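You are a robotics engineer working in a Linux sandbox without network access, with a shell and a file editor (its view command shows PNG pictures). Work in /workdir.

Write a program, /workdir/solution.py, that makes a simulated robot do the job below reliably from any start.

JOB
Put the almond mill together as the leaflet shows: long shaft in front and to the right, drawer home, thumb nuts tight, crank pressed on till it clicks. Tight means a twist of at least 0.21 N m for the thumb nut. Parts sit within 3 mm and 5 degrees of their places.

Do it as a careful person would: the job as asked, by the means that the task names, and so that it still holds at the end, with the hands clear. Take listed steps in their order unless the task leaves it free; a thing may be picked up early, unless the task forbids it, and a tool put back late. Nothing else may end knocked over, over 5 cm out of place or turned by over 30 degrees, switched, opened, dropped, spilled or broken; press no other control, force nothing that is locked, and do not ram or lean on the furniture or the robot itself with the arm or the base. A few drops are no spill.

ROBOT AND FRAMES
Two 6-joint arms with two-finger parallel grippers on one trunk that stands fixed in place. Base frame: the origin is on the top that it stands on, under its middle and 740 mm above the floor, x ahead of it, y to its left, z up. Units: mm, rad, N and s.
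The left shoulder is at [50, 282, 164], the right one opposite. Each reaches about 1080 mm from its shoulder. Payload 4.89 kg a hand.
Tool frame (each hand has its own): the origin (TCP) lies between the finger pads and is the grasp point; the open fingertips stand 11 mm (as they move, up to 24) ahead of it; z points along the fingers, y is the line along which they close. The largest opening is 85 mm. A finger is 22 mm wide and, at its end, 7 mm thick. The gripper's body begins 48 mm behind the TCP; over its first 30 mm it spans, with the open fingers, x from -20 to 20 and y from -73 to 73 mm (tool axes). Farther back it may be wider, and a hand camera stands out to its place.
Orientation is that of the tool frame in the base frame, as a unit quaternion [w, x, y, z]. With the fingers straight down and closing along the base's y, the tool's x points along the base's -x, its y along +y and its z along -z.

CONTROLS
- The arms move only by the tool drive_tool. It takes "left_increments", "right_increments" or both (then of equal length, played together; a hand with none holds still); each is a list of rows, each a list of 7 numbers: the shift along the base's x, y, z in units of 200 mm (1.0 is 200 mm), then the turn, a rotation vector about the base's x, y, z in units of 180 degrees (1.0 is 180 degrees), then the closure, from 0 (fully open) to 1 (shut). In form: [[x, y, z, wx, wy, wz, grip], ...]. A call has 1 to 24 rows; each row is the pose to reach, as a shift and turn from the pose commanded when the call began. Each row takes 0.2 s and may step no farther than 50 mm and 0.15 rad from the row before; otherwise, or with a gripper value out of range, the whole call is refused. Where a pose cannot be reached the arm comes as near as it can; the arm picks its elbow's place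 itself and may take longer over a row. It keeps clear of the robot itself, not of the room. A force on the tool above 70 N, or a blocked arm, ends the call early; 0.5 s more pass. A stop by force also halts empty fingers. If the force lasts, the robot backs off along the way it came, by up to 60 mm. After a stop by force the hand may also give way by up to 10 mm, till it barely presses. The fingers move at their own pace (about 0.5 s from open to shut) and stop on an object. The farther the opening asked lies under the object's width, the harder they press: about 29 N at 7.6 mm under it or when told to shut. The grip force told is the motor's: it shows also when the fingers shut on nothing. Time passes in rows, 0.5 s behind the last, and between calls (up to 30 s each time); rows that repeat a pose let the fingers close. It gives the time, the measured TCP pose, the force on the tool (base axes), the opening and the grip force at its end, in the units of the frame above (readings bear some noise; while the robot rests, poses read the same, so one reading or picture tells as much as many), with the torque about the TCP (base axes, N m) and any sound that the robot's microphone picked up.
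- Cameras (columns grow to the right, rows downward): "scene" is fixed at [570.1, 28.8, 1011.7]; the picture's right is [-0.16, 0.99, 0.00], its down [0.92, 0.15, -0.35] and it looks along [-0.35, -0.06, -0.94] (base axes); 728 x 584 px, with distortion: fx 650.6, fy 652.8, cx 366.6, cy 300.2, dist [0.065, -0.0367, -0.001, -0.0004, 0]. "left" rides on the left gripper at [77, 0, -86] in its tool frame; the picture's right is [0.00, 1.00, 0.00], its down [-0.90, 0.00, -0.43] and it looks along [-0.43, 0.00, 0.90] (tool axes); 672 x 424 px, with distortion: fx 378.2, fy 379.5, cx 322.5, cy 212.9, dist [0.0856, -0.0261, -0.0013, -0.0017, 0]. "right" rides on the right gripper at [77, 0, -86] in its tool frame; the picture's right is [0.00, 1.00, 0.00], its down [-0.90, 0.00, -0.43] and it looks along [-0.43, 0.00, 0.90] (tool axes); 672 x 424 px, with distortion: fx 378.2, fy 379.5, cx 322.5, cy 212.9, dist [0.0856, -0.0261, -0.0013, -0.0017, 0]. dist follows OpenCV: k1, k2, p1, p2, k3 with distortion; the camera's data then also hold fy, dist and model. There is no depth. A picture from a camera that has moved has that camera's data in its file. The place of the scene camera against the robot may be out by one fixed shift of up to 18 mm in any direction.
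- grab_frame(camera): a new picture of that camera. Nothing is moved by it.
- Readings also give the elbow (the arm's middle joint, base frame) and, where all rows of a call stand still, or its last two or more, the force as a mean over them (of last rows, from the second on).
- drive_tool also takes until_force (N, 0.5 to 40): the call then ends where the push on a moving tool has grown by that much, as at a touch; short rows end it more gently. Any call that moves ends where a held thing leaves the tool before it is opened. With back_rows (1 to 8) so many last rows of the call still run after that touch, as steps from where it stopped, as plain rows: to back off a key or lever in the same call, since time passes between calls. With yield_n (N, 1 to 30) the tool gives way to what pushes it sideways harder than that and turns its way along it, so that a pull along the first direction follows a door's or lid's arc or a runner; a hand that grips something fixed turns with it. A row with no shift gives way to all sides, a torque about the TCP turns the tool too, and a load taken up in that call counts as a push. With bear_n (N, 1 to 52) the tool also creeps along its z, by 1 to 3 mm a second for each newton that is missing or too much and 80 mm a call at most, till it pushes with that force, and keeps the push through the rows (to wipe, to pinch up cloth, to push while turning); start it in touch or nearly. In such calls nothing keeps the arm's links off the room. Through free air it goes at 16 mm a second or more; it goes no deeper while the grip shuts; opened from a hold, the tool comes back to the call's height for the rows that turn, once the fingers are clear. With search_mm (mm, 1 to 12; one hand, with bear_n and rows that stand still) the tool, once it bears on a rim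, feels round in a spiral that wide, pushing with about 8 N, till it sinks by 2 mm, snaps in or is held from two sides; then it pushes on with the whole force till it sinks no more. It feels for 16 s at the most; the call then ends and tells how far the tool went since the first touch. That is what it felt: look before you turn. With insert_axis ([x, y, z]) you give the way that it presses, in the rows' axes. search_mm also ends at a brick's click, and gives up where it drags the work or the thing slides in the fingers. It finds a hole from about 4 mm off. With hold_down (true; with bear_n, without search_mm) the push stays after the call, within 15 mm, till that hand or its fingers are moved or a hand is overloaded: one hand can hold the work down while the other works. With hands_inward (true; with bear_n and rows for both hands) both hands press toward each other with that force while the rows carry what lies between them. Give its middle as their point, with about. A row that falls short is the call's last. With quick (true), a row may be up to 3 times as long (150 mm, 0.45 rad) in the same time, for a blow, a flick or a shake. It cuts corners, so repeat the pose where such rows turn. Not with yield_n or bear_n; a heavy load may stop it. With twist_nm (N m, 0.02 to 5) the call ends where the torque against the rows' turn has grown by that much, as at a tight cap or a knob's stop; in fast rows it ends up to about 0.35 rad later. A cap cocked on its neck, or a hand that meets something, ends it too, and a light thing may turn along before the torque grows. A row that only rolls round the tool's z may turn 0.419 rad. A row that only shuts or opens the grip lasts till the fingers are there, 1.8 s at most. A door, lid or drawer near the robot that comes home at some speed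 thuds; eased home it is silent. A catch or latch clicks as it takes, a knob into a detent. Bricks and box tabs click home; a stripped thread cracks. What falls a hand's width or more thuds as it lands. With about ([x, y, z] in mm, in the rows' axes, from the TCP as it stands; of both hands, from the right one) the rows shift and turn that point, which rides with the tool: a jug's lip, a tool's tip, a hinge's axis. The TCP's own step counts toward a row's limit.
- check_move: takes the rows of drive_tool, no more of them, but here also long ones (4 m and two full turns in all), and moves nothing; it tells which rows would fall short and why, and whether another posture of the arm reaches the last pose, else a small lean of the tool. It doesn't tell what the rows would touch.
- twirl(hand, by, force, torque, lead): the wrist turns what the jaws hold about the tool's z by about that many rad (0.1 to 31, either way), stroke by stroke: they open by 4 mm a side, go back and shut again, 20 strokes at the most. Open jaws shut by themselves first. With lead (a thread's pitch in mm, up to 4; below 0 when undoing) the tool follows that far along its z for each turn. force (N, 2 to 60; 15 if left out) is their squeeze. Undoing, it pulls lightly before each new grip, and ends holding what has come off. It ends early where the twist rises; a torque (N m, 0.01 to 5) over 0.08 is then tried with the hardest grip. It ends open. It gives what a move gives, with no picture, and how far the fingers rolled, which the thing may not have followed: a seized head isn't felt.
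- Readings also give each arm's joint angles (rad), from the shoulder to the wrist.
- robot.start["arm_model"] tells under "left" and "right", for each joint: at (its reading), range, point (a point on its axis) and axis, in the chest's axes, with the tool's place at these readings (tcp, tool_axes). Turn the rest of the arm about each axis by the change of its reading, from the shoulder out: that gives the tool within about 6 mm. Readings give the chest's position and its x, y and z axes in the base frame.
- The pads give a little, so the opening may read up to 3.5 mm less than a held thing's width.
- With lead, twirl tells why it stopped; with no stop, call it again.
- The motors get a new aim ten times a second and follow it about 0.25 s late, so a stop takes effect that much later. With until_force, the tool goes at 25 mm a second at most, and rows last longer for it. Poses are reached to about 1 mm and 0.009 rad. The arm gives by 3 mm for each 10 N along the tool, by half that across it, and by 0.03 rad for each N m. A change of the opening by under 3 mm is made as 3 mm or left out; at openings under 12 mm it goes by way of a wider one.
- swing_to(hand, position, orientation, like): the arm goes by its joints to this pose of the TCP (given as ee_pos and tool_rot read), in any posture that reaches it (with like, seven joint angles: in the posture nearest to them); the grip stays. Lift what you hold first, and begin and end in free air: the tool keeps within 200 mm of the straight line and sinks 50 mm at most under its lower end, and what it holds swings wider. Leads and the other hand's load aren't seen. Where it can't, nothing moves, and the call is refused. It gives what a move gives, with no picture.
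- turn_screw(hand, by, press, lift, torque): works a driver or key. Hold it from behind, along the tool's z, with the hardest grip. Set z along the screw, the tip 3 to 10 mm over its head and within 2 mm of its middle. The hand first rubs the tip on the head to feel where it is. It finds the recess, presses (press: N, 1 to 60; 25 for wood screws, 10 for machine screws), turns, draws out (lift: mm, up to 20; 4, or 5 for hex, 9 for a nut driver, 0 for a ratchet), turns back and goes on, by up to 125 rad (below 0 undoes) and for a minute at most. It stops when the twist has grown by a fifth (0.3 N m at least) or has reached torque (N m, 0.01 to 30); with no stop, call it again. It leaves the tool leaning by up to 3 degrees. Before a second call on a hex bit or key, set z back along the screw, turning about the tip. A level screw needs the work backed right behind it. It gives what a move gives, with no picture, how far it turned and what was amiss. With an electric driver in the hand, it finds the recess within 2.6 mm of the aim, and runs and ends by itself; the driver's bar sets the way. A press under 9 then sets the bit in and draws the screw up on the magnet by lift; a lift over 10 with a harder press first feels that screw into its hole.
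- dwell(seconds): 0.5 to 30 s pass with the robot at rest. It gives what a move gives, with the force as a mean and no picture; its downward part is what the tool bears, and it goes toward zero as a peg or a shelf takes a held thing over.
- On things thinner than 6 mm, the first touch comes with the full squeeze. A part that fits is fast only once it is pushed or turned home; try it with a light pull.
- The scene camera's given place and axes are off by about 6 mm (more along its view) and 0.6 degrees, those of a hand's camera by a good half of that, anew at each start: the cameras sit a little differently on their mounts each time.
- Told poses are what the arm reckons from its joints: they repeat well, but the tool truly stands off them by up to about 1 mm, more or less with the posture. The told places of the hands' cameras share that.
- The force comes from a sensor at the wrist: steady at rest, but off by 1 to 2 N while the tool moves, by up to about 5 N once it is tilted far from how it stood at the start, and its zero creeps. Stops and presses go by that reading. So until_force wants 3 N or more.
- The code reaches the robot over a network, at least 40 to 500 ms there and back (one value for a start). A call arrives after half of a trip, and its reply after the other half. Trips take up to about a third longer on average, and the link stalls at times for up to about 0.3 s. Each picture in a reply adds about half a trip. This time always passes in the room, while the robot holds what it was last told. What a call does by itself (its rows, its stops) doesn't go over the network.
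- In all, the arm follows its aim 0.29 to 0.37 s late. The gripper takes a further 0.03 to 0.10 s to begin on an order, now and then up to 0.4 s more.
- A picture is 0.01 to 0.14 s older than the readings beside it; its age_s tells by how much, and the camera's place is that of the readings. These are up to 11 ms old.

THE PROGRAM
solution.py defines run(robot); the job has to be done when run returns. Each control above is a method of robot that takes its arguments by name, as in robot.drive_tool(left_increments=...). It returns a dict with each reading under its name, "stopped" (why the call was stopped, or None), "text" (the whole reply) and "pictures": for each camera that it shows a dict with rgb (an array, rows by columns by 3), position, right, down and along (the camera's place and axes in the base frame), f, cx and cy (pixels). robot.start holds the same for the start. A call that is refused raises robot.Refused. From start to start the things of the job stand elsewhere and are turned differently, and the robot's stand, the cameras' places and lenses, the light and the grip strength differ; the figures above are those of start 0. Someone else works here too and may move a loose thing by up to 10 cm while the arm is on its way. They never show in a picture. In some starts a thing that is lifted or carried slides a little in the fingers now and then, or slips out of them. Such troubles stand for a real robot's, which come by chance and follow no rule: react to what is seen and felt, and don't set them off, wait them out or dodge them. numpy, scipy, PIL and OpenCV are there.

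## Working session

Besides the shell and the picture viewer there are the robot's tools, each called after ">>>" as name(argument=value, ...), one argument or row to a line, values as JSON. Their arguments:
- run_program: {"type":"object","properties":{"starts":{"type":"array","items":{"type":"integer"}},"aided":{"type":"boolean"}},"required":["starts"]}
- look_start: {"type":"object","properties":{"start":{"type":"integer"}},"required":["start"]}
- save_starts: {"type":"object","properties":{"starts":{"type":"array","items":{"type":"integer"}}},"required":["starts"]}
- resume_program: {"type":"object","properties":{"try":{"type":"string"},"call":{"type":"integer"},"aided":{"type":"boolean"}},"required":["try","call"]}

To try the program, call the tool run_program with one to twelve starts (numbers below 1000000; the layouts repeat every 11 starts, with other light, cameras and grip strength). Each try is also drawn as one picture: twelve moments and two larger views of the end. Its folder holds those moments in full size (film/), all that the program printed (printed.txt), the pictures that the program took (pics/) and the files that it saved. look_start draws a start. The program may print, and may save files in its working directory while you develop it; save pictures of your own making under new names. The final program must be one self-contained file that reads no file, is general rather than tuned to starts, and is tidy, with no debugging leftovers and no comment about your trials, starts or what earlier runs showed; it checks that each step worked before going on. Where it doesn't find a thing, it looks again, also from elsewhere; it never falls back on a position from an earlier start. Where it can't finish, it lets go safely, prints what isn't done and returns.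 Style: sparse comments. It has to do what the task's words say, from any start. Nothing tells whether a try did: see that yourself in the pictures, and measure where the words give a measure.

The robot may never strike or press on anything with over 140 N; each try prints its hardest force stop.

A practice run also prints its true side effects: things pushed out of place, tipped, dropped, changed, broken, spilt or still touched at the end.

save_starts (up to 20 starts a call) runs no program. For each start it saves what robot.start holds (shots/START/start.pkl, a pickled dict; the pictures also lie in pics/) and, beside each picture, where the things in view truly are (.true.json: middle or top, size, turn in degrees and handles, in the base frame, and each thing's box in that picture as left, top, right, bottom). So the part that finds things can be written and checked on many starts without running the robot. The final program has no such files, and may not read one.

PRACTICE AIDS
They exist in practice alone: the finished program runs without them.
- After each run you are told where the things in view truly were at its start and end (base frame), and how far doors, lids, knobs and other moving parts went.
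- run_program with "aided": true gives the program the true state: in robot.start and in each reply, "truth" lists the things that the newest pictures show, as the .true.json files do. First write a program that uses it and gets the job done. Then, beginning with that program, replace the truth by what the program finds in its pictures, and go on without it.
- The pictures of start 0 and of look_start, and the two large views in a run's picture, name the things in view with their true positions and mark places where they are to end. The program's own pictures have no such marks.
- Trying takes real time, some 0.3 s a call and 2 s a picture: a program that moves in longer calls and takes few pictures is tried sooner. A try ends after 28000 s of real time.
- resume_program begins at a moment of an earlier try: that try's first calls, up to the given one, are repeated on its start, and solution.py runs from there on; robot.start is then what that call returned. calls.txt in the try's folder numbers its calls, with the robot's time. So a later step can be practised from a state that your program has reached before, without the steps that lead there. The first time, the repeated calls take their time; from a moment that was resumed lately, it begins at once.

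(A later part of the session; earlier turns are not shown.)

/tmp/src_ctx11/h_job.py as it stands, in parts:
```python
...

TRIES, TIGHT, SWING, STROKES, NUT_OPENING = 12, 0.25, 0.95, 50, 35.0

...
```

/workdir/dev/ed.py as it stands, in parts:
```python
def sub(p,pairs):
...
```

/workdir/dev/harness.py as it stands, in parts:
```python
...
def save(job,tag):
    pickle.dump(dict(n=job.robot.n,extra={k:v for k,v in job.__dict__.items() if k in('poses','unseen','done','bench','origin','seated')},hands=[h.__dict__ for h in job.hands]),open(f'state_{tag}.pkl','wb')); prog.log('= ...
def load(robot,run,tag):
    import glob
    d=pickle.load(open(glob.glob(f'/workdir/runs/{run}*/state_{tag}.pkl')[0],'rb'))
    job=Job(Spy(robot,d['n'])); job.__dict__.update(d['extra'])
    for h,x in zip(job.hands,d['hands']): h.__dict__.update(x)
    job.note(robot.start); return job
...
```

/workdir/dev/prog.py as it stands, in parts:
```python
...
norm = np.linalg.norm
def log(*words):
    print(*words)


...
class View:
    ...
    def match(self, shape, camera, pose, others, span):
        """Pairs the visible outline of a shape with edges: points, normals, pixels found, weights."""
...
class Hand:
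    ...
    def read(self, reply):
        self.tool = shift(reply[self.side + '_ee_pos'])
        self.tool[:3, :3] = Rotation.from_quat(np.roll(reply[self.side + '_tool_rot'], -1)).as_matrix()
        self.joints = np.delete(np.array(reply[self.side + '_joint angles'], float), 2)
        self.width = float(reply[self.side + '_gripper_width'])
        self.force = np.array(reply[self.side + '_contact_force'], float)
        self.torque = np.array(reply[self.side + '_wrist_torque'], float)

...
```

```bash
cd /workdir && grep -v "  mill\|stroke\|pull" runs/066_start117/log.txt | sed -n '12,200p' | cut -c1-170; echo; grep -h "slipped out" runs/0[3-6]*/printed.txt | sed 's/.*Trying again: //' | sort | uniq -c; sed -n '1,1000p' runs/066_start117/calls.txt | awk '$1>=578 && $1<=586 || $1>=625'
```

```text
 459 search second nut None 0
 466 spot second nut [135.  -30.   16.3] 3 (array([126.16, -22.53,  16.3 ]), 180, 8.0) 0.85
 466 == state pre call 466 t 1155.0
 466 choose right 3.5787692288320208
 468 drag second nut [-46.19 -19.13   0.  ] 35
 471 dragged [-0.3 -0.8  1.5] [-0.01 -0.22 -6.88]
 480 spot second nut [ 79.96 -41.67  16.3 ] 3 (array([113.47, -27.37,  10.72]), 42, -0.0) 0.79
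 480 plan second nut right [330. 310. 330.] room 1.1 lean 21 45
 483 glance second nut 42.1 [-0.81  0.18 -0.8 ] 0.2 0.7
 485 PRINT Trying again: the hand did not get round the second nut.
 492 spot second nut [112.66 -27.17   9.92] 3 (array([113.45, -27.94,  10.72]), 42, -0.0) 0.74
 492 plan second nut left [ 330. -310.  330.] room 2.9 lean 21 45
 497 glance second nut 42.1 [-0.63 -1.31 -0.56] 3.3 0.65
 501 glance second nut 27.6 [-0.64 -2.52  0.13] 2.0 0.67
 504   held [-0.55 -0.22  0.98] [-0.13  3.42 -0.19] 0.67 0.63
 506   held [ 0.04 -0.41 -0.04] [-0.04 -0.07 -0.06] 0.63 0.61
 510   [510] drive_tool stopped: stopped in row 2 (left hand): it sank and bears again, or is held from two sides; the commanded pose is now the measured one
 510   [510] extra {'the left tool went since the first touch': [0.8, 0.1, -14.9]}
 510 seat second nut short -10.4 [ -0.14   1.12 -10.42] [-0.6 -0.1  2. ]
 512   held [ 0.01 -0.52 -0.07] [-0.02 -0.21 -0.05] 0.61 0.56
 516   [516] drive_tool stopped: stopped in row 2 (left hand): it sank and bears again, or is held from two sides; the commanded pose is now the measured one
 516   [516] extra {'the left tool went since the first touch': [0.9, -0.6, -14.7]}
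 516 seat second nut short -10.3 [  0.42   1.05 -10.29] [-1.5  0.   1.1]
 518   held [0.25 0.14 0.05] [-0.04 -0.01 -0.01] 0.56 0.64
 520   held [ 0.06  0.08 -0.1 ] [-0.04 -0.04 -0.04] 0.64 0.58
 523 seat second nut short -2.7 [ 0.13  0.82 -2.71] [-1.4  0.1 -0.6]
 525 choose left 3.560058183532277
 533 PRINT Trying again: the fingers missed the nut.
 541 spot second nut [214.13 -58.32 143.6 ] 3 (array([213.23, -57.34, 136.  ]), 180, 127.7) 0.74
 541 plan second nut right [330. 310. 330.] room 5.0 lean 0 ('spot', array([  50., -135.]), 180)
 543 glance second nut 42.1 [ 0.3  -0.71  1.36] 0.0 0.77
 547 glance second nut 28.1 [-0.13 -0.25  0.06] 0.0 0.65
 558 spot second nut [  50.  -135.     8.3] 3 (array([  49.9 , -135.73,    8.3 ]), 180, -0.0) 0.83
 558 plan second nut right [330. 310. 330.] room 2.8 lean 45 ('spot', array([  27.99, -192.86]), 85)
 560 glance second nut 42.1 [-0.14 -0.14 -0.37] 0.0 0.81
 564 glance second nut 28.1 [ 0.76 -0.9   0.26] 0.0 0.76
 575 spot second nut [  20.   -195.     13.26] 3 (array([  19.06, -195.39,   13.6 ]), 90, -0.0) 0.9
 575 plan second nut right [330. 310. 330.] room 5.0 lean 21 75
 578 glance second nut 42.1 [-0.87 -0.54  0.1 ] 0.8 0.82
 582 glance second nut 27.3 [ 0.24  0.76 -0.  ] 2.5 0.74
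 584   [584] drive_tool stopped: stopped in row 18 (right hand): the held thing left the tool; the commanded pose is now the measured one
 584   [584] extra {'heard': 'thud'}
 584 PRINT Trying again: the second nut slipped out of the hand.
 591 spot second nut [ 88.8  -71.73  21.9 ] 3 None 0
 597 spot second nut [  60. -110.   20.] 3 (array([ 143.61, -261.59,    8.3 ]), 180, -0.0) 0.66
 603 spot second nut [ 143.61 -261.59    8.3 ] 3 (array([ 143.13, -261.28,    8.3 ]), 180, -0.0) 0.75
 603 plan second nut right [330. 310. 330.] room 2.8 lean 45 ('spot', array([  87.99, -182.14]), 85)
 606 glance second nut 41.6 [ 0.47 -0.83  0.04] 0.0 0.74
 610 glance second nut 27.3 [-0.66  0.17 -0.26] 0.0 0.66
 622 spot second nut [  80.   -180.     13.26] 3 (array([  79.49, -179.6 ,   13.6 ]), 90, -0.0) 0.91
 622 plan second nut right [330. 310. 330.] room 5.0 lean 30 60
 625 glance second nut 41.1 [ 0.81 -0.12  0.29] 0.5 0.55
 629 glance second nut 26.8 [0.12 0.21 0.01] 0.5 0.66
 631   [631] drive_tool stopped: stopped in row 12 (right hand): the held thing left the tool; the commanded pose is now the measured one
 631 PRINT Trying again: the second nut slipped out of the hand.

     15 the crank slipped out of the hand.
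     15 the drawer slipped out of the hand.
     20 the first nut slipped out of the hand.
     22 the hopper slipped out of the hand.
     16 the lid slipped out of the hand.
      1 the long roller slipped out of the hand.
     14 the second nut slipped out of the hand.
      2 the short roller slipped out of the hand.
578 1541.5 s grab_frame
579 1542.5 s drive_tool
580 1546.4 s drive_tool
581 1547.5 s drive_tool
582 1547.7 s grab_frame
583 1549.4 s drive_tool
584 1557.3 s drive_tool
585 1561.6 s drive_tool
586 1561.6 s grab_frame
625 1684.4 s grab_frame
626 1685.4 s drive_tool
627 1689.3 s drive_tool
628 1690.4 s drive_tool
629 1690.5 s grab_frame
630 1692.1 s drive_tool
631 1699.8 s drive_tool
632 1705.3 s drive_tool
```

```bash
cd /workdir && python3 - <<'EOF'
import glob,re,collections
rows=collections.defaultdict(lambda:[0,0,[]])
for f in sorted(glob.glob('runs/0[3-6]*/log.txt')):
    L=open(f).read().splitlines()
    for i,l in enumerate(L):
        m=re.match(r'\s*\d+ plan (\w+ nut) \w+ \[.*?\] room (\S+) lean (\d+) (\d+)$',l)
        if not m: continue
        res=None
        for n in L[i+1:]:
            if 'INJECT' in n or ' plan ' in n: break
            if 'slipped out' in n: res='slip'; break
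            if ' seat ' in n: res='ok'; break
            if 'Trying' in n: break
        if res:
            r=rows[int(m[4])]; r[0]+=1; r[1]+=res=='slip'
            if res=='slip' or int(m[4])>40: r[2].append(f.split('/')[1].replace('_start',':')+('!' if res=='slip' else ''))
for k in sorted(rows): print(k,rows[k])
EOF
cat /tmp/diff1.txt | tail -5
```

```text
0 [86, 10, ['044:46!', '044:49!', '044:54!', '047:30!', '053:70!', '055:81!', '056:92!', '056:96!', '056:99!', '058:98!']]
15 [53, 6, ['033:38!', '046:58!', '047:25!', '055:82!', '055:82!', '055:87!']]
30 [7, 0, []]
45 [2, 0, ['056:96', '066:117']]
60 [3, 1, ['049:28', '050:30', '066:117!']]
75 [3, 1, ['033:38', '056:99', '066:117!']]
90 [1, 0, ['047:33']]
056_start98 162 hopper old (array([216.,   9., 155.]), 0) 0.58 new (array([216.,   9., 153.]), 0) 0.60
056_start98 175 hopper old (array([216.,   9., 154.]), 0) 0.64 new (array([216.,   9., 153.]), 0) 0.74
056_start98 189 hopper old (array([216.,   9., 154.]), 0) 0.67 new (array([215.,   9., 153.]), 0) 0.75
```

```bash
cd /workdir && pkill -f spot_diff; python3 - <<'EOF'
import sys; sys.path.insert(0,'dev')
from ed import sub
sub('h_job.py',[('NUT_OPENING = 12, 0.25','NUT_OPENING = 20, 0.25')])
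EOF
cp dev/solution_safe.py dev/solution_064.py && python3 dev/build.py && python3 dev/final.py solution.py && python3 -m py_compile solution.py && diff dev/solution_064.py solution.py; awk 'length>140' solution.py | wc -l; python3 -m pyflakes solution.py 2>&1 | head
```

```text
1963 lines, longest 135
813c813,826
<     found = [search(kind.shape, rest, views, things, area) for rest in kind.rests]
---
>     def height(pose):
>         return above(apply(pose, kind.points), things).min()
> 
>     def lowered(pose):
>         pose = max((shift(rise * Z) @ pose for rise in range(16, -1, -4)), key=lambda raised: height(raised) > 0)
>         while (fall := height(pose)) > 0.5:
>             pose = shift(-fall * Z) @ pose
>         return pose
> 
>     def rated(pose, support):
>         sunk = pose is not None and min(height(pose), height(shift(3 * Z) @ pose)) < -2.5
>         return pose, 0.75 * support if sunk else support
> 
>     found = [rated(*search(kind.shape, rest, views, things, area)) for rest in kind.rests]
824,825c837,838
<             lies = -4 < above(apply(pose, kind.points), things).min() < 8 and (shades.gain(pose) > 0 or support > 0.6)
<             return (pose, 0.85 * support) if lies else (None, 0)
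---
>             lies = -4 < height(pose) < 8 and (shades.gain(pose) > 0 or support > 0.6)
>             return rated(pose, 0.85 * support) if lies else (None, 0)
830c843,849
<         found += [] if best is None else [settle(best @ turn(PI * Z))]
---
>         if best is not None:
>             found.append(settle(best @ turn(PI * Z)))
>             middle = apply(best, kind.shape.middle)
>             for rest in kind.rests:
>                 perch = max((lowered(shades.centred(middle, yaw @ turn(rotvec(rest.pose)))) for yaw in yaws(12)), key=shades.gain)
>                 if kind.shape.lowest(perch) > 3 and shades.gain(perch) > 0:
>                     found.append(rated(*fit(kind.shape, perch, views, things, slack=SLACK)))
1576c1595
< TRIES, TIGHT, SWING, STROKES, NUT_OPENING = 12, 0.25, 0.95, 50, 35.0
---
> TRIES, TIGHT, SWING, STROKES, NUT_OPENING = 20, 0.25, 0.95, 50, 35.0
0
python3.13: No module named pyflakes
```

>>> run_program(
  starts=[123,124,125,126,127,128,129,130,131,132,133,134],
)

```text
start 123: the program ran to its end; ended at 1151 s after 489 calls; force stops 0; side effects: none; picture: runs/067_start123/film.png
truly, at the start (base frame, mm): flour drawer middle [34.0, 133.0, 21.0], turned -97.0 degrees; short shaft roller middle [322.0, -226.0, 30.0], turned 6.0 degrees; long shaft roller middle [241.0, -257.0, 30.0], turned 21.0 degrees; mill hopper middle [288.0, 217.0, 28.0], turned -125.0 degrees; hopper lid middle [128.0, 292.0, 17.0], turned 161.0 degrees; thumb nut middle [173.0, -90.0, 9.0], turned -73.0 degrees; thumb nut middle [3.0, -131.0, 9.0], turned -32.0 degrees; leaflet middle [502.0, 28.0, 133.0], turned -85.0 degrees; roller rest middle [281.0, -230.0, 7.0], turned -85.0 degrees
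truly, at the end (base frame, mm): flour drawer middle [205.0, 10.0, 29.0], turned -90.0 degrees; short shaft roller middle [237.0, 11.0, 98.0], turned -1.0 degrees; long shaft roller middle [192.0, -13.0, 98.0], turned -180.0 degrees; mill hopper middle [216.0, 9.0, 153.0], turned 90.0 degrees; hopper lid middle [216.0, 9.0, 191.0], turned 90.0 degrees; thumb nut middle [215.0, -58.0, 137.0], turned 24.0 degrees; thumb nut middle [215.0, 78.0, 137.0], turned -95.0 degrees; mill crank middle [192.0, -110.0, 68.0], turned 179.0 degrees; roller rest middle [281.0, -230.0, 7.0], turned -85.0 degrees; gun barrel middle [280.0, -580.0, 45.0], turned -90.0 degrees; round nozzle middle [175.0, -524.0, 22.0], turned -90.0 degrees; leaflet middle [502.0, 28.0, 133.0], turned -85.0 degrees; nozzle block middle [175.0, -560.0, 11.0], turned -90.0 degrees
Trying again: the drawer slipped out of the hand.
Trying again: the lid does not go in.
The almond mill is together.

start 124: the program ran to its end; ended at 977 s after 541 calls; force stops 0; side effects: none; picture: runs/067_start124/film.png
truly, at the start (base frame, mm): flour drawer middle [315.0, -81.0, 21.0], turned 80.0 degrees; short shaft roller middle [61.0, 232.0, 30.0], turned 171.0 degrees; long shaft roller middle [148.0, 241.0, 30.0], turned -174.0 degrees; mill hopper middle [41.0, -168.0, 28.0], turned 104.0 degrees; hopper lid middle [243.0, -233.0, 17.0], turned -13.0 degrees; thumb nut middle [187.0, -78.0, 9.0], turned 29.0 degrees; thumb nut middle [300.0, 84.0, 9.0], turned -28.0 degrees; mill crank middle [316.0, 263.0, 9.0], turned 167.0 degrees
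truly, at the end (base frame, mm): flour drawer middle [145.0, 39.0, 29.0], turned 90.0 degrees; short shaft roller middle [112.0, 39.0, 98.0], turned 0.0 degrees; long shaft roller middle [158.0, 62.0, 98.0], turned 0.0 degrees; mill hopper middle [135.0, 41.0, 153.0], turned 90.0 degrees; hopper lid middle [134.0, 41.0, 191.0], turned -90.0 degrees; thumb nut middle [135.0, -28.0, 137.0], turned -119.0 degrees; thumb nut middle [135.0, 108.0, 137.0], turned 68.0 degrees; mill crank middle [159.0, 159.0, 68.0], turned -1.0 degrees; roller rest middle [103.0, 225.0, 7.0], turned 80.0 degrees
Trying again: the first nut slipped out of the hand.
Trying again: the lid slipped out of the hand.
The almond mill is together.

start 125: the program ran to its end; ended at 947 s after 448 calls; force stops 0; side effects: none; picture: runs/067_start125/film.png
truly, at the start (base frame, mm): flour drawer middle [45.0, 130.0, 21.0], turned -60.0 degrees; long shaft roller middle [166.0, -224.0, 30.0], turned 17.0 degrees; mill hopper middle [226.0, 232.0, 28.0], turned -116.0 degrees; hopper lid middle [23.0, 293.0, 17.0], turned -127.0 degrees; mill crank middle [19.0, -271.0, 9.0], turned -30.0 degrees; leaflet middle [440.0, 22.0, 133.0], turned -96.0 degrees; roller rest middle [208.0, -200.0, 7.0], turned -89.0 degrees
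truly, at the end (base frame, mm): flour drawer middle [155.0, 10.0, 29.0], turned -90.0 degrees; long shaft roller middle [142.0, -12.0, 98.0], turned 180.0 degrees; mill hopper middle [165.0, 10.0, 153.0], turned 90.0 degrees; hopper lid middle [165.0, 10.0, 191.0], turned -90.0 degrees; thumb nut middle [165.0, -58.0, 137.0], turned -92.0 degrees; thumb nut middle [165.0, 78.0, 137.0], turned -113.0 degrees; mill crank middle [142.0, -109.0, 68.0], turned 180.0 degrees; roller rest middle [208.0, -200.0, 7.0], turned -89.0 degrees; leaflet middle [440.0, 22.0, 133.0], turned -96.0 degrees; gun barrel middle [230.0, -580.0, 45.0], turned -90.0 degrees
Trying again: the short roller slipped out of the hand.
Trying again: the fingers missed the hopper.
The almond mill is together.

start 126: the program ran to its end; ended at 1144 s after 527 calls; force stops 0; side effects: none; picture: runs/067_start126/film.png
truly, at the start (base frame, mm): flour drawer middle [239.0, 114.0, 21.0], turned -14.0 degrees; short shaft roller middle [309.0, -210.0, 30.0], turned 5.0 degrees; long shaft roller middle [226.0, -238.0, 30.0], turned 19.0 degrees; mill hopper middle [261.0, 325.0, 28.0], turned 65.0 degrees; hopper lid middle [17.0, 255.0, 17.0], turned -5.0 degrees; thumb nut middle [128.0, -162.0, 9.0], turned -61.0 degrees; thumb nut middle [14.0, -177.0, 9.0], turned -88.0 degrees; leaflet middle [507.0, -31.0, 133.0], turned -88.0 degrees
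truly, at the end (base frame, mm): flour drawer middle [205.0, -40.0, 29.0], turned -90.0 degrees; short shaft roller middle [237.0, -40.0, 98.0], turned -1.0 degrees; long shaft roller middle [192.0, -63.0, 98.0], turned -180.0 degrees; mill hopper middle [214.0, -40.0, 153.0], turned -90.0 degrees; hopper lid middle [215.0, -39.0, 191.0], turned 90.0 degrees; thumb nut middle [215.0, 28.0, 137.0], turned -94.0 degrees; thumb nut middle [215.0, -108.0, 137.0], turned -132.0 degrees; mill crank middle [192.0, -160.0, 68.0], turned 180.0 degrees; roller rest middle [267.0, -212.0, 7.0], turned -86.0 degrees; leaflet middle [507.0, -31.0, 133.0], turned -88.0 degrees; round nozzle middle [175.0, -574.0, 22.0], turned -90.0 degrees; gun barrel middle [280.0, -630.0, 45.0], turned -90.0 degrees
Trying again: the hopper slipped out of the hand.
Trying again: the second nut slipped out of the hand.
Trying again: the fingers missed the crank.
Trying again: the crank slipped out of the hand.
Trying again: the lid slipped out of the hand.
The almond mill is together.

start 127: the program ran to its end; ended at 990 s after 501 calls; force stops 0; side effects: none; picture: runs/067_start127/film.png
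truly, at the start (base frame, mm): flour drawer middle [34.0, 127.0, 21.0], turned -92.0 degrees; short shaft roller middle [271.0, -194.0, 30.0], turned -3.0 degrees; long shaft roller middle [185.0, -211.0, 30.0], turned 12.0 degrees; mill hopper middle [341.0, 305.0, 28.0], turned 138.0 degrees; hopper lid middle [84.0, 261.0, 17.0], turned 86.0 degrees; thumb nut middle [164.0, -49.0, 9.0], turned -115.0 degrees; thumb nut middle [80.0, -150.0, 9.0], turned -122.0 degrees; mill crank middle [66.0, -246.0, 9.0], turned 1.0 degrees; leaflet middle [449.0, -38.0, 133.0], turned -92.0 degrees
truly, at the end (base frame, mm): flour drawer middle [205.0, 62.0, 29.0], turned -90.0 degrees; short shaft roller middle [237.0, 60.0, 98.0], turned -1.0 degrees; long shaft roller middle [192.0, 38.0, 98.0], turned -180.0 degrees; mill hopper middle [215.0, 59.0, 153.0], turned -91.0 degrees; hopper lid middle [216.0, 59.0, 191.0], turned 89.0 degrees; thumb nut middle [215.0, -8.0, 137.0], turned -172.0 degrees; thumb nut middle [215.0, 128.0, 137.0], turned -179.0 degrees; mill crank middle [191.0, -60.0, 68.0], turned 180.0 degrees; roller rest middle [229.0, -191.0, 7.0], turned -94.0 degrees; gun barrel middle [280.0, -530.0, 45.0], turned -90.0 degrees; round nozzle middle [175.0, -474.0, 22.0], turned -90.0 degrees; leaflet middle [449.0, -38.0, 133.0], turned -92.0 degrees; nozzle block middle [175.0, -510.0, 11.0], turned -90.0 degrees; star nozzle middle [175.0, -546.0, 22.0], turned -90.0 degrees
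Trying again: the left arm has no free way.
Trying again: the left arm has no free way.
The almond mill is together.

start 128: the program ran to its end; ended at 970 s after 471 calls; force stops 0; side effects: none; picture: runs/067_start128/film.png
truly, at the start (base frame, mm): flour drawer middle [61.0, 141.0, 21.0], turned -58.0 degrees; short shaft roller middle [311.0, -146.0, 30.0], turned -10.0 degrees; long shaft roller middle [224.0, -153.0, 30.0], turned 5.0 degrees; mill hopper middle [281.0, 167.0, 28.0], turned -63.0 degrees; hopper lid middle [44.0, 260.0, 17.0], turned 97.0 degrees; thumb nut middle [52.0, -66.0, 9.0], turned 72.0 degrees; thumb nut middle [116.0, -118.0, 9.0], turned 142.0 degrees; mill crank middle [125.0, -297.0, 9.0], turned 13.0 degrees; leaflet middle [498.0, -49.0, 133.0], turned -85.0 degrees
truly, at the end (base frame, mm): flour drawer middle [205.0, 11.0, 29.0], turned -90.0 degrees; long shaft roller middle [192.0, -12.0, 98.0], turned -180.0 degrees; mill hopper middle [216.0, 10.0, 153.0], turned 90.0 degrees; hopper lid middle [215.0, 9.0, 191.0], turned 90.0 degrees; thumb nut middle [215.0, 78.0, 137.0], turned 134.0 degrees; thumb nut middle [215.0, -58.0, 137.0], turned 56.0 degrees; mill crank middle [194.0, -109.0, 68.0], turned 0.0 degrees; roller rest middle [270.0, -138.0, 7.0], turned -101.0 degrees; leaflet middle [498.0, -49.0, 133.0], turned -85.0 degrees; gun barrel middle [280.0, -580.0, 45.0], turned -90.0 degrees; round nozzle middle [175.0, -524.0, 22.0], turned -90.0 degrees; nozzle block middle [175.0, -560.0, 11.0], turned -90.0 degrees; star nozzle middle [175.0, -596.0, 22.0], turned -90.0 degrees
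Trying again: the hand did not get round the hopper.
Trying again: the crank slipped out of the hand.
Trying again: the left arm was held up: stopped in row 1 (left hand): the held thing left the tool; the commanded pose is now the measured one.
The almond mill is together.

start 129: the program ran to its end; ended at 921 s after 454 calls; force stops 0; side effects: none; picture: runs/067_start129/film.png
truly, at the start (base frame, mm): flour drawer middle [110.0, 135.0, 21.0], turned -79.0 degrees; short shaft roller middle [332.0, -192.0, 30.0], turned -2.0 degrees; long shaft roller middle [247.0, -210.0, 30.0], turned 13.0 degrees; mill hopper middle [274.0, 242.0, 28.0], turned 84.0 degrees; hopper lid middle [100.0, 297.0, 17.0], turned 31.0 degrees; thumb nut middle [147.0, -224.0, 9.0], turned -22.0 degrees; thumb nut middle [103.0, -103.0, 9.0], turned 102.0 degrees; mill crank middle [140.0, -305.0, 9.0], turned -26.0 degrees; leaflet middle [515.0, 70.0, 133.0], turned -91.0 degrees; roller rest middle [290.0, -189.0, 7.0], turned -93.0 degrees
truly, at the end (base frame, mm): flour drawer middle [205.0, 10.0, 29.0], turned -90.0 degrees; short shaft roller middle [237.0, 11.0, 98.0], turned -1.0 degrees; long shaft roller middle [192.0, -12.0, 98.0], turned -180.0 degrees; mill hopper middle [214.0, 9.0, 153.0], turned -90.0 degrees; hopper lid middle [214.0, 9.0, 191.0], turned -90.0 degrees; thumb nut middle [215.0, 78.0, 137.0], turned -138.0 degrees; thumb nut middle [215.0, -58.0, 137.0], turned 75.0 degrees; mill crank middle [192.0, -109.0, 68.0], turned 179.0 degrees; roller rest middle [290.0, -189.0, 7.0], turned -93.0 degrees; leaflet middle [515.0, 70.0, 133.0], turned -91.0 degrees; gun barrel middle [280.0, -580.0, 45.0], turned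 -90.0 degrees; round nozzle middle [175.0, -524.0, 22.0], turned -90.0 degrees; nozzle block middle [175.0, -560.0, 11.0], turned -90.0 degrees; star nozzle middle [175.0, -596.0, 22.0], turned -90.0 degrees
The almond mill is together.

start 130: the program ran to its end; ended at 993 s after 471 calls; force stops 0; side effects: none; picture: runs/067_start130/film.png
truly, at the start (base frame, mm): flour drawer middle [48.0, 173.0, 21.0], turned -93.0 degrees; short shaft roller middle [310.0, -240.0, 30.0], turned -7.0 degrees; long shaft roller middle [224.0, -251.0, 30.0], turned 8.0 degrees; mill hopper middle [297.0, 191.0, 28.0], turned 61.0 degrees; hopper lid middle [124.0, 294.0, 17.0], turned 168.0 degrees; thumb nut middle [130.0, -172.0, 9.0], turned 19.0 degrees; thumb nut middle [186.0, -133.0, 9.0], turned -78.0 degrees; mill crank middle [84.0, -274.0, 9.0], turned -4.0 degrees; leaflet middle [499.0, 14.0, 133.0], turned -87.0 degrees; roller rest middle [269.0, -234.0, 7.0], turned -98.0 degrees
truly, at the end (base frame, mm): flour drawer middle [205.0, 11.0, 29.0], turned -90.0 degrees; short shaft roller middle [237.0, 10.0, 98.0], turned -1.0 degrees; long shaft roller middle [192.0, -12.0, 98.0], turned -180.0 degrees; mill hopper middle [215.0, 10.0, 153.0], turned -90.0 degrees; hopper lid middle [215.0, 10.0, 191.0], turned -91.0 degrees; thumb nut middle [215.0, 78.0, 137.0], turned 22.0 degrees; thumb nut middle [215.0, -58.0, 137.0], turned -74.0 degrees; mill crank middle [191.0, -109.0, 68.0], turned 180.0 degrees; roller rest middle [269.0, -234.0, 7.0], turned -98.0 degrees; gun barrel middle [280.0, -580.0, 45.0], turned -90.0 degrees; round nozzle middle [175.0, -524.0, 22.0], turned -90.0 degrees; leaflet middle [499.0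, 14.0, 133.0], turned -87.0 degrees; nozzle block middle [175.0, -560.0, 11.0], turned -90.0 degrees; star nozzle middle [175.0, -596.0, 22.0], turned -90.0 degrees
Trying again: the fingers missed the drawer.
The almond mill is together.

start 131: the program ran to its end; ended at 937 s after 428 calls; force stops 0; side effects: none; picture: runs/067_start131/film.png
truly, at the start (base frame, mm): flour drawer middle [63.0, 124.0, 21.0], turned -67.0 degrees; short shaft roller middle [309.0, -141.0, 30.0], turned -5.0 degrees; long shaft roller middle [223.0, -154.0, 30.0], turned 9.0 degrees; mill hopper middle [300.0, 169.0, 28.0], turned 141.0 degrees; hopper lid middle [114.0, 271.0, 17.0], turned -148.0 degrees; thumb nut middle [52.0, -61.0, 9.0], turned -99.0 degrees; thumb nut middle [118.0, -121.0, 9.0], turned -77.0 degrees; mill crank middle [74.0, -263.0, 9.0], turned -29.0 degrees; leaflet middle [527.0, 53.0, 133.0], turned -89.0 degrees; roller rest middle [267.0, -136.0, 7.0], turned -96.0 degrees
truly, at the end (base frame, mm): flour drawer middle [205.0, 11.0, 29.0], turned -90.0 degrees; short shaft roller middle [237.0, 10.0, 98.0], turned 0.0 degrees; long shaft roller middle [192.0, -12.0, 98.0], turned 180.0 degrees; mill hopper middle [215.0, 10.0, 153.0], turned -90.0 degrees; hopper lid middle [215.0, 10.0, 191.0], turned -89.0 degrees; thumb nut middle [215.0, -58.0, 137.0], turned 144.0 degrees; thumb nut middle [215.0, 78.0, 137.0], turned -133.0 degrees; mill crank middle [191.0, -109.0, 68.0], turned 180.0 degrees; roller rest middle [267.0, -136.0, 7.0], turned -96.0 degrees; gun barrel middle [280.0, -580.0, 45.0], turned -90.0 degrees; round nozzle middle [175.0, -524.0, 22.0], turned -90.0 degrees; leaflet middle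 [527.0, 53.0, 133.0], turned -89.0 degrees; nozzle block middle [175.0, -560.0, 11.0], turned -90.0 degrees; star nozzle middle [175.0, -596.0, 22.0], turned -90.0 degrees
The almond mill is together.

start 132: the program ran to its end; ended at 888 s after 432 calls; force stops 0; side effects: none; picture: runs/067_start132/film.png
truly, at the start (base frame, mm): flour drawer middle [267.0, -94.0, 21.0], turned 100.0 degrees; short shaft roller middle [34.0, 247.0, 30.0], turned 153.0 degrees; long shaft roller middle [119.0, 228.0, 30.0], turned 167.0 degrees; mill hopper middle [61.0, -168.0, 28.0], turned 105.0 degrees; hopper lid middle [314.0, -273.0, 17.0], turned 142.0 degrees; thumb nut middle [320.0, 62.0, 9.0], turned 126.0 degrees; thumb nut middle [285.0, 195.0, 9.0], turned 103.0 degrees; mill crank middle [259.0, 302.0, 9.0], turned -179.0 degrees
truly, at the end (base frame, mm): flour drawer middle [146.0, 39.0, 29.0], turned 91.0 degrees; short shaft roller middle [112.0, 40.0, 98.0], turned 0.0 degrees; long shaft roller middle [158.0, 62.0, 98.0], turned 0.0 degrees; mill hopper middle [135.0, 40.0, 153.0], turned 89.0 degrees; hopper lid middle [134.0, 40.0, 191.0], turned 90.0 degrees; thumb nut middle [135.0, -28.0, 137.0], turned -142.0 degrees; thumb nut middle [135.0, 108.0, 137.0], turned -162.0 degrees; mill crank middle [157.0, 159.0, 68.0], turned -179.0 degrees; roller rest middle [72.0, 227.0, 7.0], turned 62.0 degrees; round nozzle middle [175.0, 574.0, 22.0], turned 90.0 degrees
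The almond mill is together.

start 133: the program ran to its end; ended at 1057 s after 468 calls; force stops 0; side effects: none; picture: runs/067_start133/film.png
truly, at the start (base frame, mm): flour drawer middle [88.0, 171.0, 21.0], turned -90.0 degrees; short shaft roller middle [278.0, -147.0, 30.0], turned -10.0 degrees; long shaft roller middle [191.0, -152.0, 30.0], turned 4.0 degrees; mill hopper middle [290.0, 158.0, 28.0], turned -155.0 degrees; hopper lid middle [216.0, 338.0, 17.0], turned -122.0 degrees; thumb nut middle [-2.0, -77.0, 9.0], turned -88.0 degrees; thumb nut middle [47.0, -84.0, 9.0], turned -101.0 degrees; mill crank middle [62.0, -278.0, 9.0], turned -21.0 degrees; leaflet middle [499.0, 94.0, 133.0], turned -91.0 degrees; roller rest middle [237.0, -138.0, 7.0], turned -102.0 degrees
truly, at the end (base frame, mm): flour drawer middle [205.0, 10.0, 29.0], turned -90.0 degrees; short shaft roller middle [238.0, 10.0, 98.0], turned -1.0 degrees; long shaft roller middle [192.0, -12.0, 98.0], turned -180.0 degrees; mill hopper middle [214.0, 10.0, 153.0], turned 90.0 degrees; hopper lid middle [214.0, 11.0, 191.0], turned -90.0 degrees; thumb nut middle [215.0, -58.0, 137.0], turned -128.0 degrees; thumb nut middle [215.0, 78.0, 137.0], turned 170.0 degrees; mill crank middle [193.0, -109.0, 68.0], turned 1.0 degrees; leaflet middle [499.0, 94.0, 133.0], turned -91.0 degrees; roller rest middle [237.0, -138.0, 7.0], turned -102.0 degrees; gun barrel middle [280.0, -580.0, 45.0], turned -90.0 degrees; round nozzle middle [175.0, -524.0, 22.0], turned -90.0 degrees; nozzle block middle [175.0, -560.0, 11.0], turned -90.0 degrees; star nozzle middle [175.0, -596.0, 22.0], turned -90.0 degrees
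Trying again: the fingers missed the second nut.
Trying again: the lid slipped out of the hand.
The almond mill is together.

start 134: the program ran to its end; ended at 944 s after 439 calls; force stops 0; side effects: none; picture: runs/067_start134/film.png
truly, at the start (base frame, mm): flour drawer middle [34.0, 133.0, 21.0], turned -97.0 degrees; short shaft roller middle [322.0, -226.0, 30.0], turned 6.0 degrees; long shaft roller middle [241.0, -257.0, 30.0], turned 21.0 degrees; mill hopper middle [288.0, 217.0, 28.0], turned -125.0 degrees; thumb nut middle [173.0, -90.0, 9.0], turned -73.0 degrees; thumb nut middle [3.0, -131.0, 9.0], turned -32.0 degrees; mill crank middle [60.0, -288.0, 9.0], turned -28.0 degrees; leaflet middle [502.0, 28.0, 133.0], turned -85.0 degrees; roller rest middle [281.0, -230.0, 7.0], turned -85.0 degrees
truly, at the end (base frame, mm): flour drawer middle [205.0, 10.0, 29.0], turned -90.0 degrees; short shaft roller middle [237.0, 11.0, 98.0], turned -1.0 degrees; long shaft roller middle [192.0, -12.0, 98.0], turned -180.0 degrees; mill hopper middle [214.0, 10.0, 153.0], turned 90.0 degrees; hopper lid middle [214.0, 10.0, 191.0], turned -91.0 degrees; thumb nut middle [215.0, 78.0, 137.0], turned 172.0 degrees; thumb nut middle [215.0, -58.0, 137.0], turned -117.0 degrees; mill crank middle [191.0, -110.0, 68.0], turned 180.0 degrees; roller rest middle [281.0, -230.0, 7.0], turned -85.0 degrees; gun barrel middle [280.0, -580.0, 45.0], turned -90.0 degrees; round nozzle middle [175.0, -524.0, 22.0], turned -90.0 degrees; leaflet middle [502.0, 28.0, 133.0], turned -85.0 degrees; nozzle block middle [175.0, -560.0, 11.0], turned -90.0 degrees; star nozzle middle [175.0, -596.0, 22.0], turned -90.0 degrees
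The almond mill is together.
```

```bash
cd /workdir && cp solution.py dev/solution_safe.py && python3 - <<'EOF'
from PIL import Image, ImageDraw
import glob
print(Image.open('runs/067_start125/film.png').size)
W=Image.new('RGB',(480*4,400*3))
for k,s in enumerate(range(123,135)):
    f=sorted(glob.glob(f'runs/067_start{s}/film/*.png'))[-1]
    im=Image.open(f).convert('RGB').crop((80,0,560,400)); ImageDraw.Draw(im).text((4,4),str(s),fill=(255,255,0)); W.paste(im,(480*(k%4),400*(k//4)))
W.save('/tmp/ends.png')
EOF
```

```text
(1280, 1000)
```

View /tmp/ends.png

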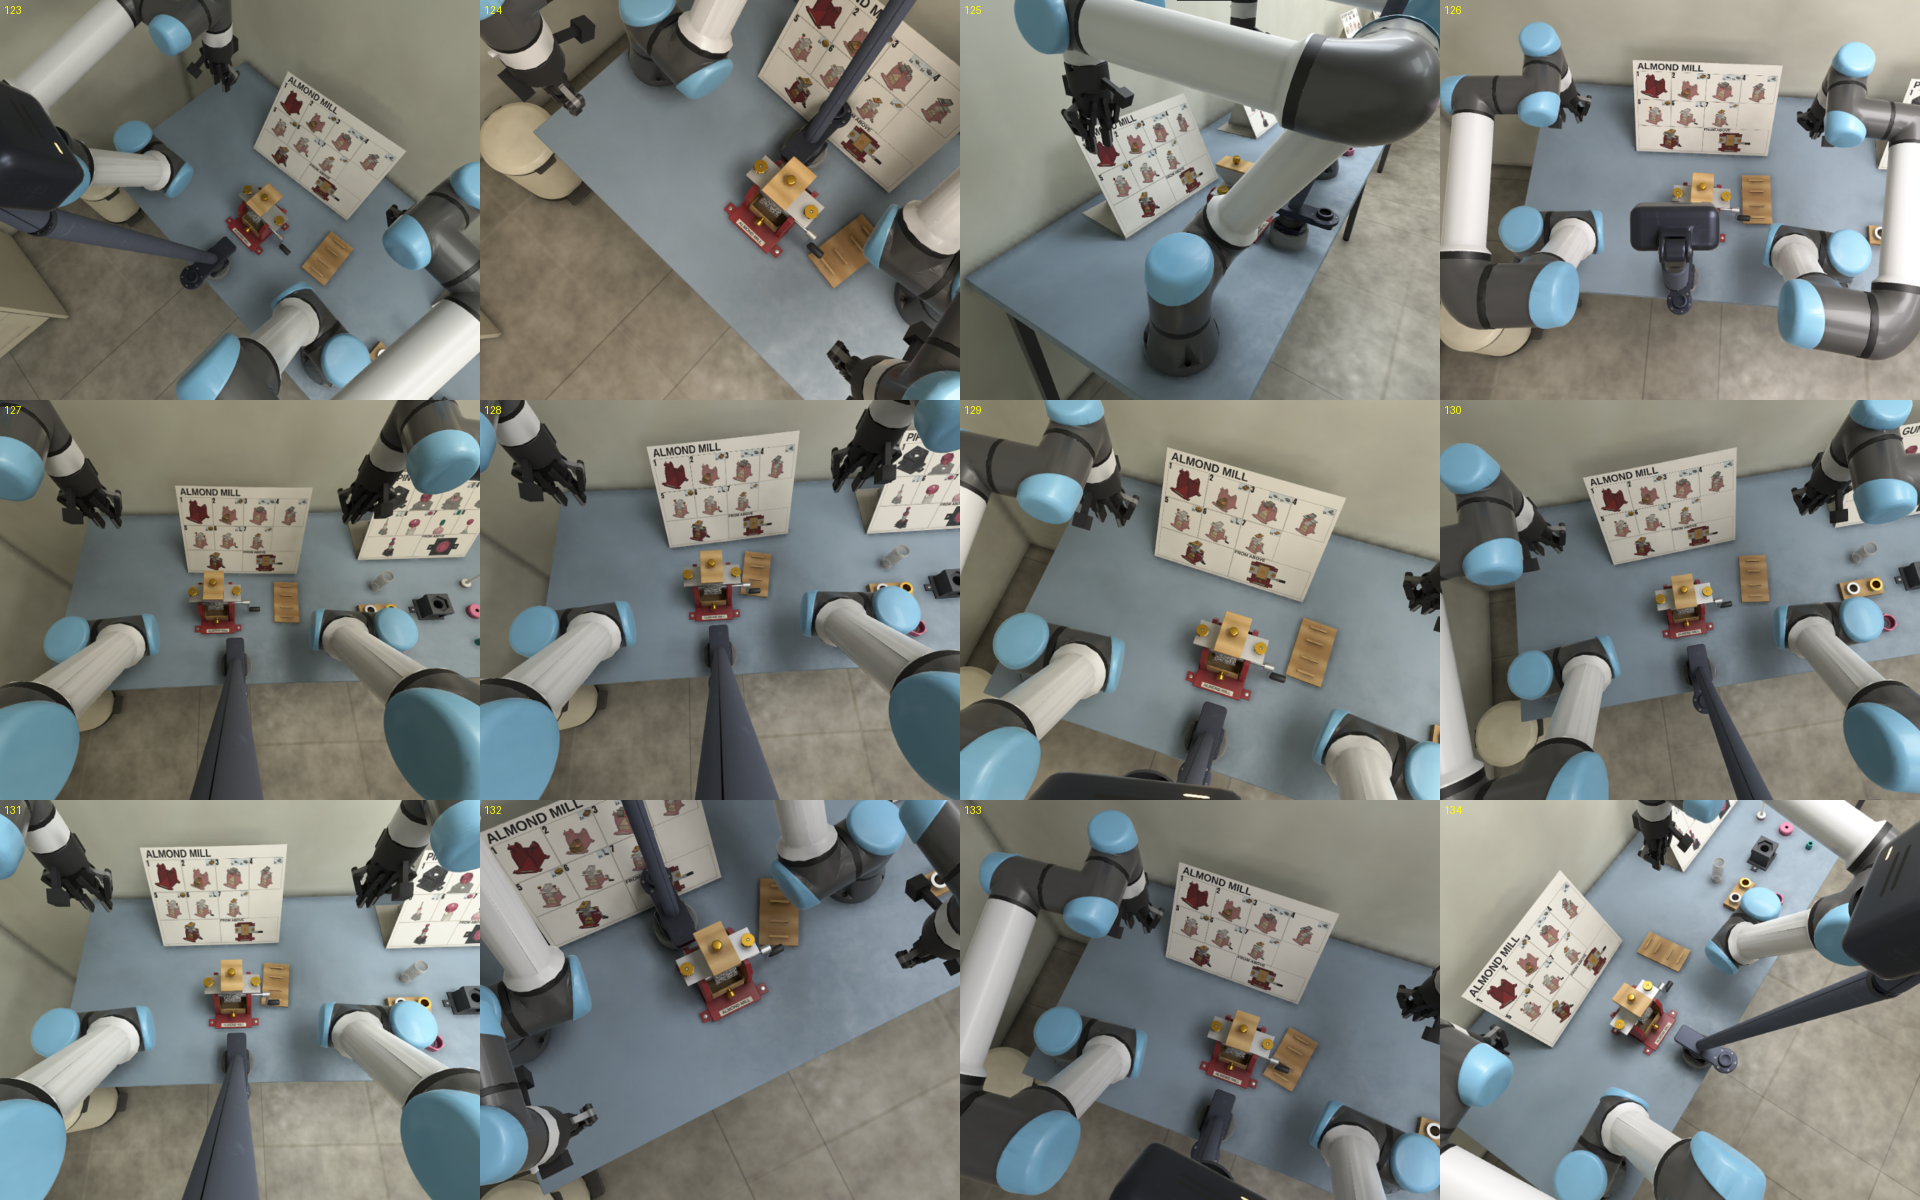

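View /workdir/runs/067_start125/film.png

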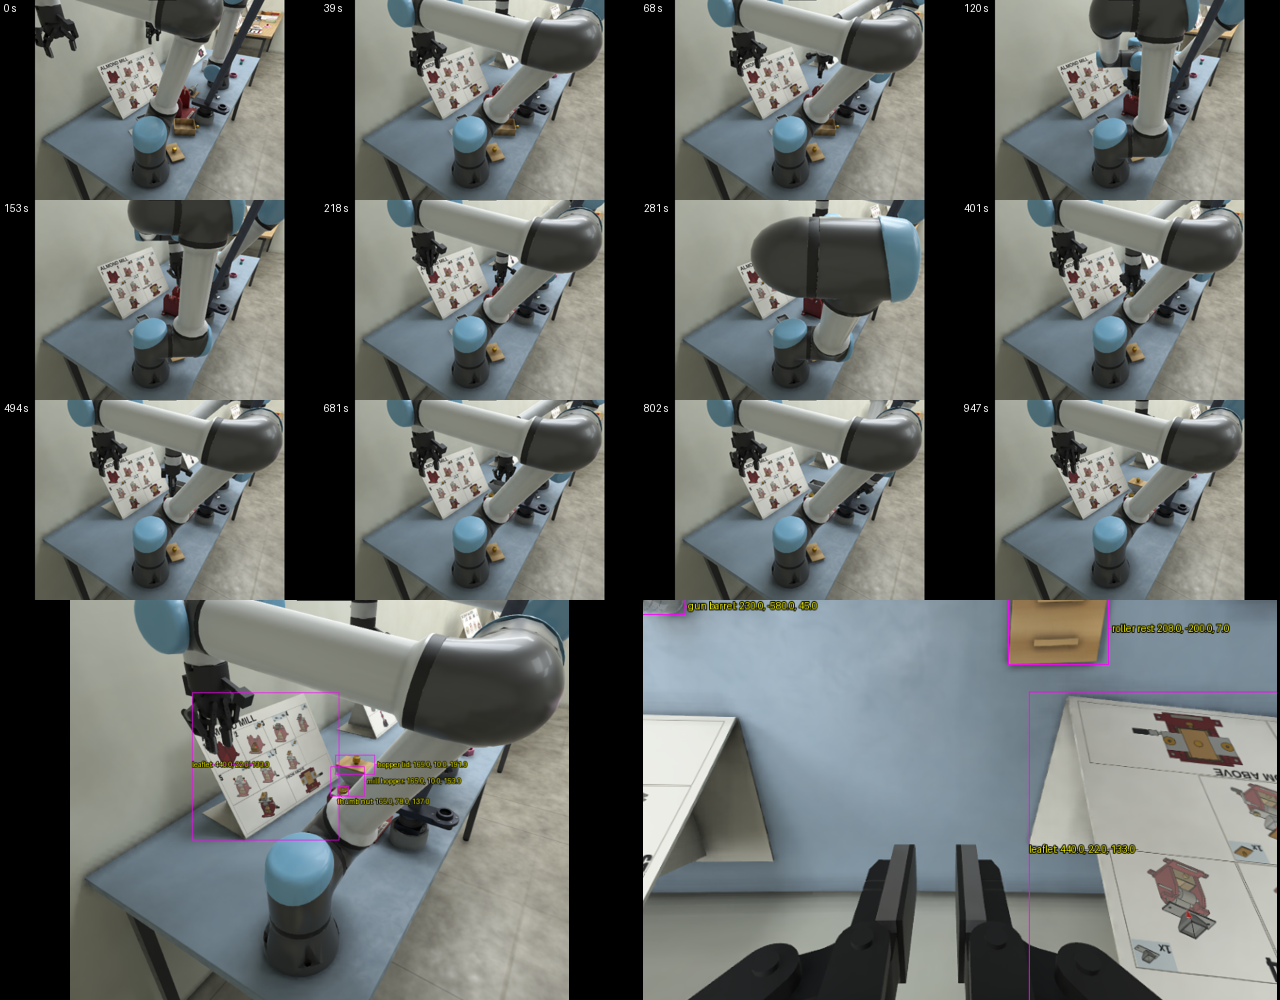

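```bash
cd /workdir && python3 - <<'EOF'
from PIL import Image, ImageDraw
import glob,json,numpy as np
W=Image.new('RGB',(560*3,353*4))
for r,(s,p) in enumerate(((125,(187,10,98)),(128,(237,10,98)))):
    rows=[]
    for f in sorted(glob.glob(f'runs/067_start{s}/pics/*_*t.json')):
        c=json.load(open(f)); d=np.array(p)-c['position']; n=np.linalg.norm(d)
        rows.append((f,d/n@c['along'],-d[0]/n,n))
    good=[x for x in rows if x[1]>0.88 and x[3]<400]
    late=sorted(good[-22:],key=lambda x:-x[2])[:3]
    mid=sorted([x for x in good if 125<int(x[0].split('/')[-1][:3])<215],key=lambda x:-x[2])[:3]
    for k,x in enumerate(mid+late):
        im=Image.open(x[0].replace('.json','.png')).convert('RGB').resize((560,353)); ImageDraw.Draw(im).text((4,4),f"{s} {x[0].split('/')[-1][:-5]}",fill=(255,255,0)); W.paste(im,(560*(k%3),353*(2*r+k//3)))
W.save('/tmp/rear.png')
EOF
```

```text
(no output)
```

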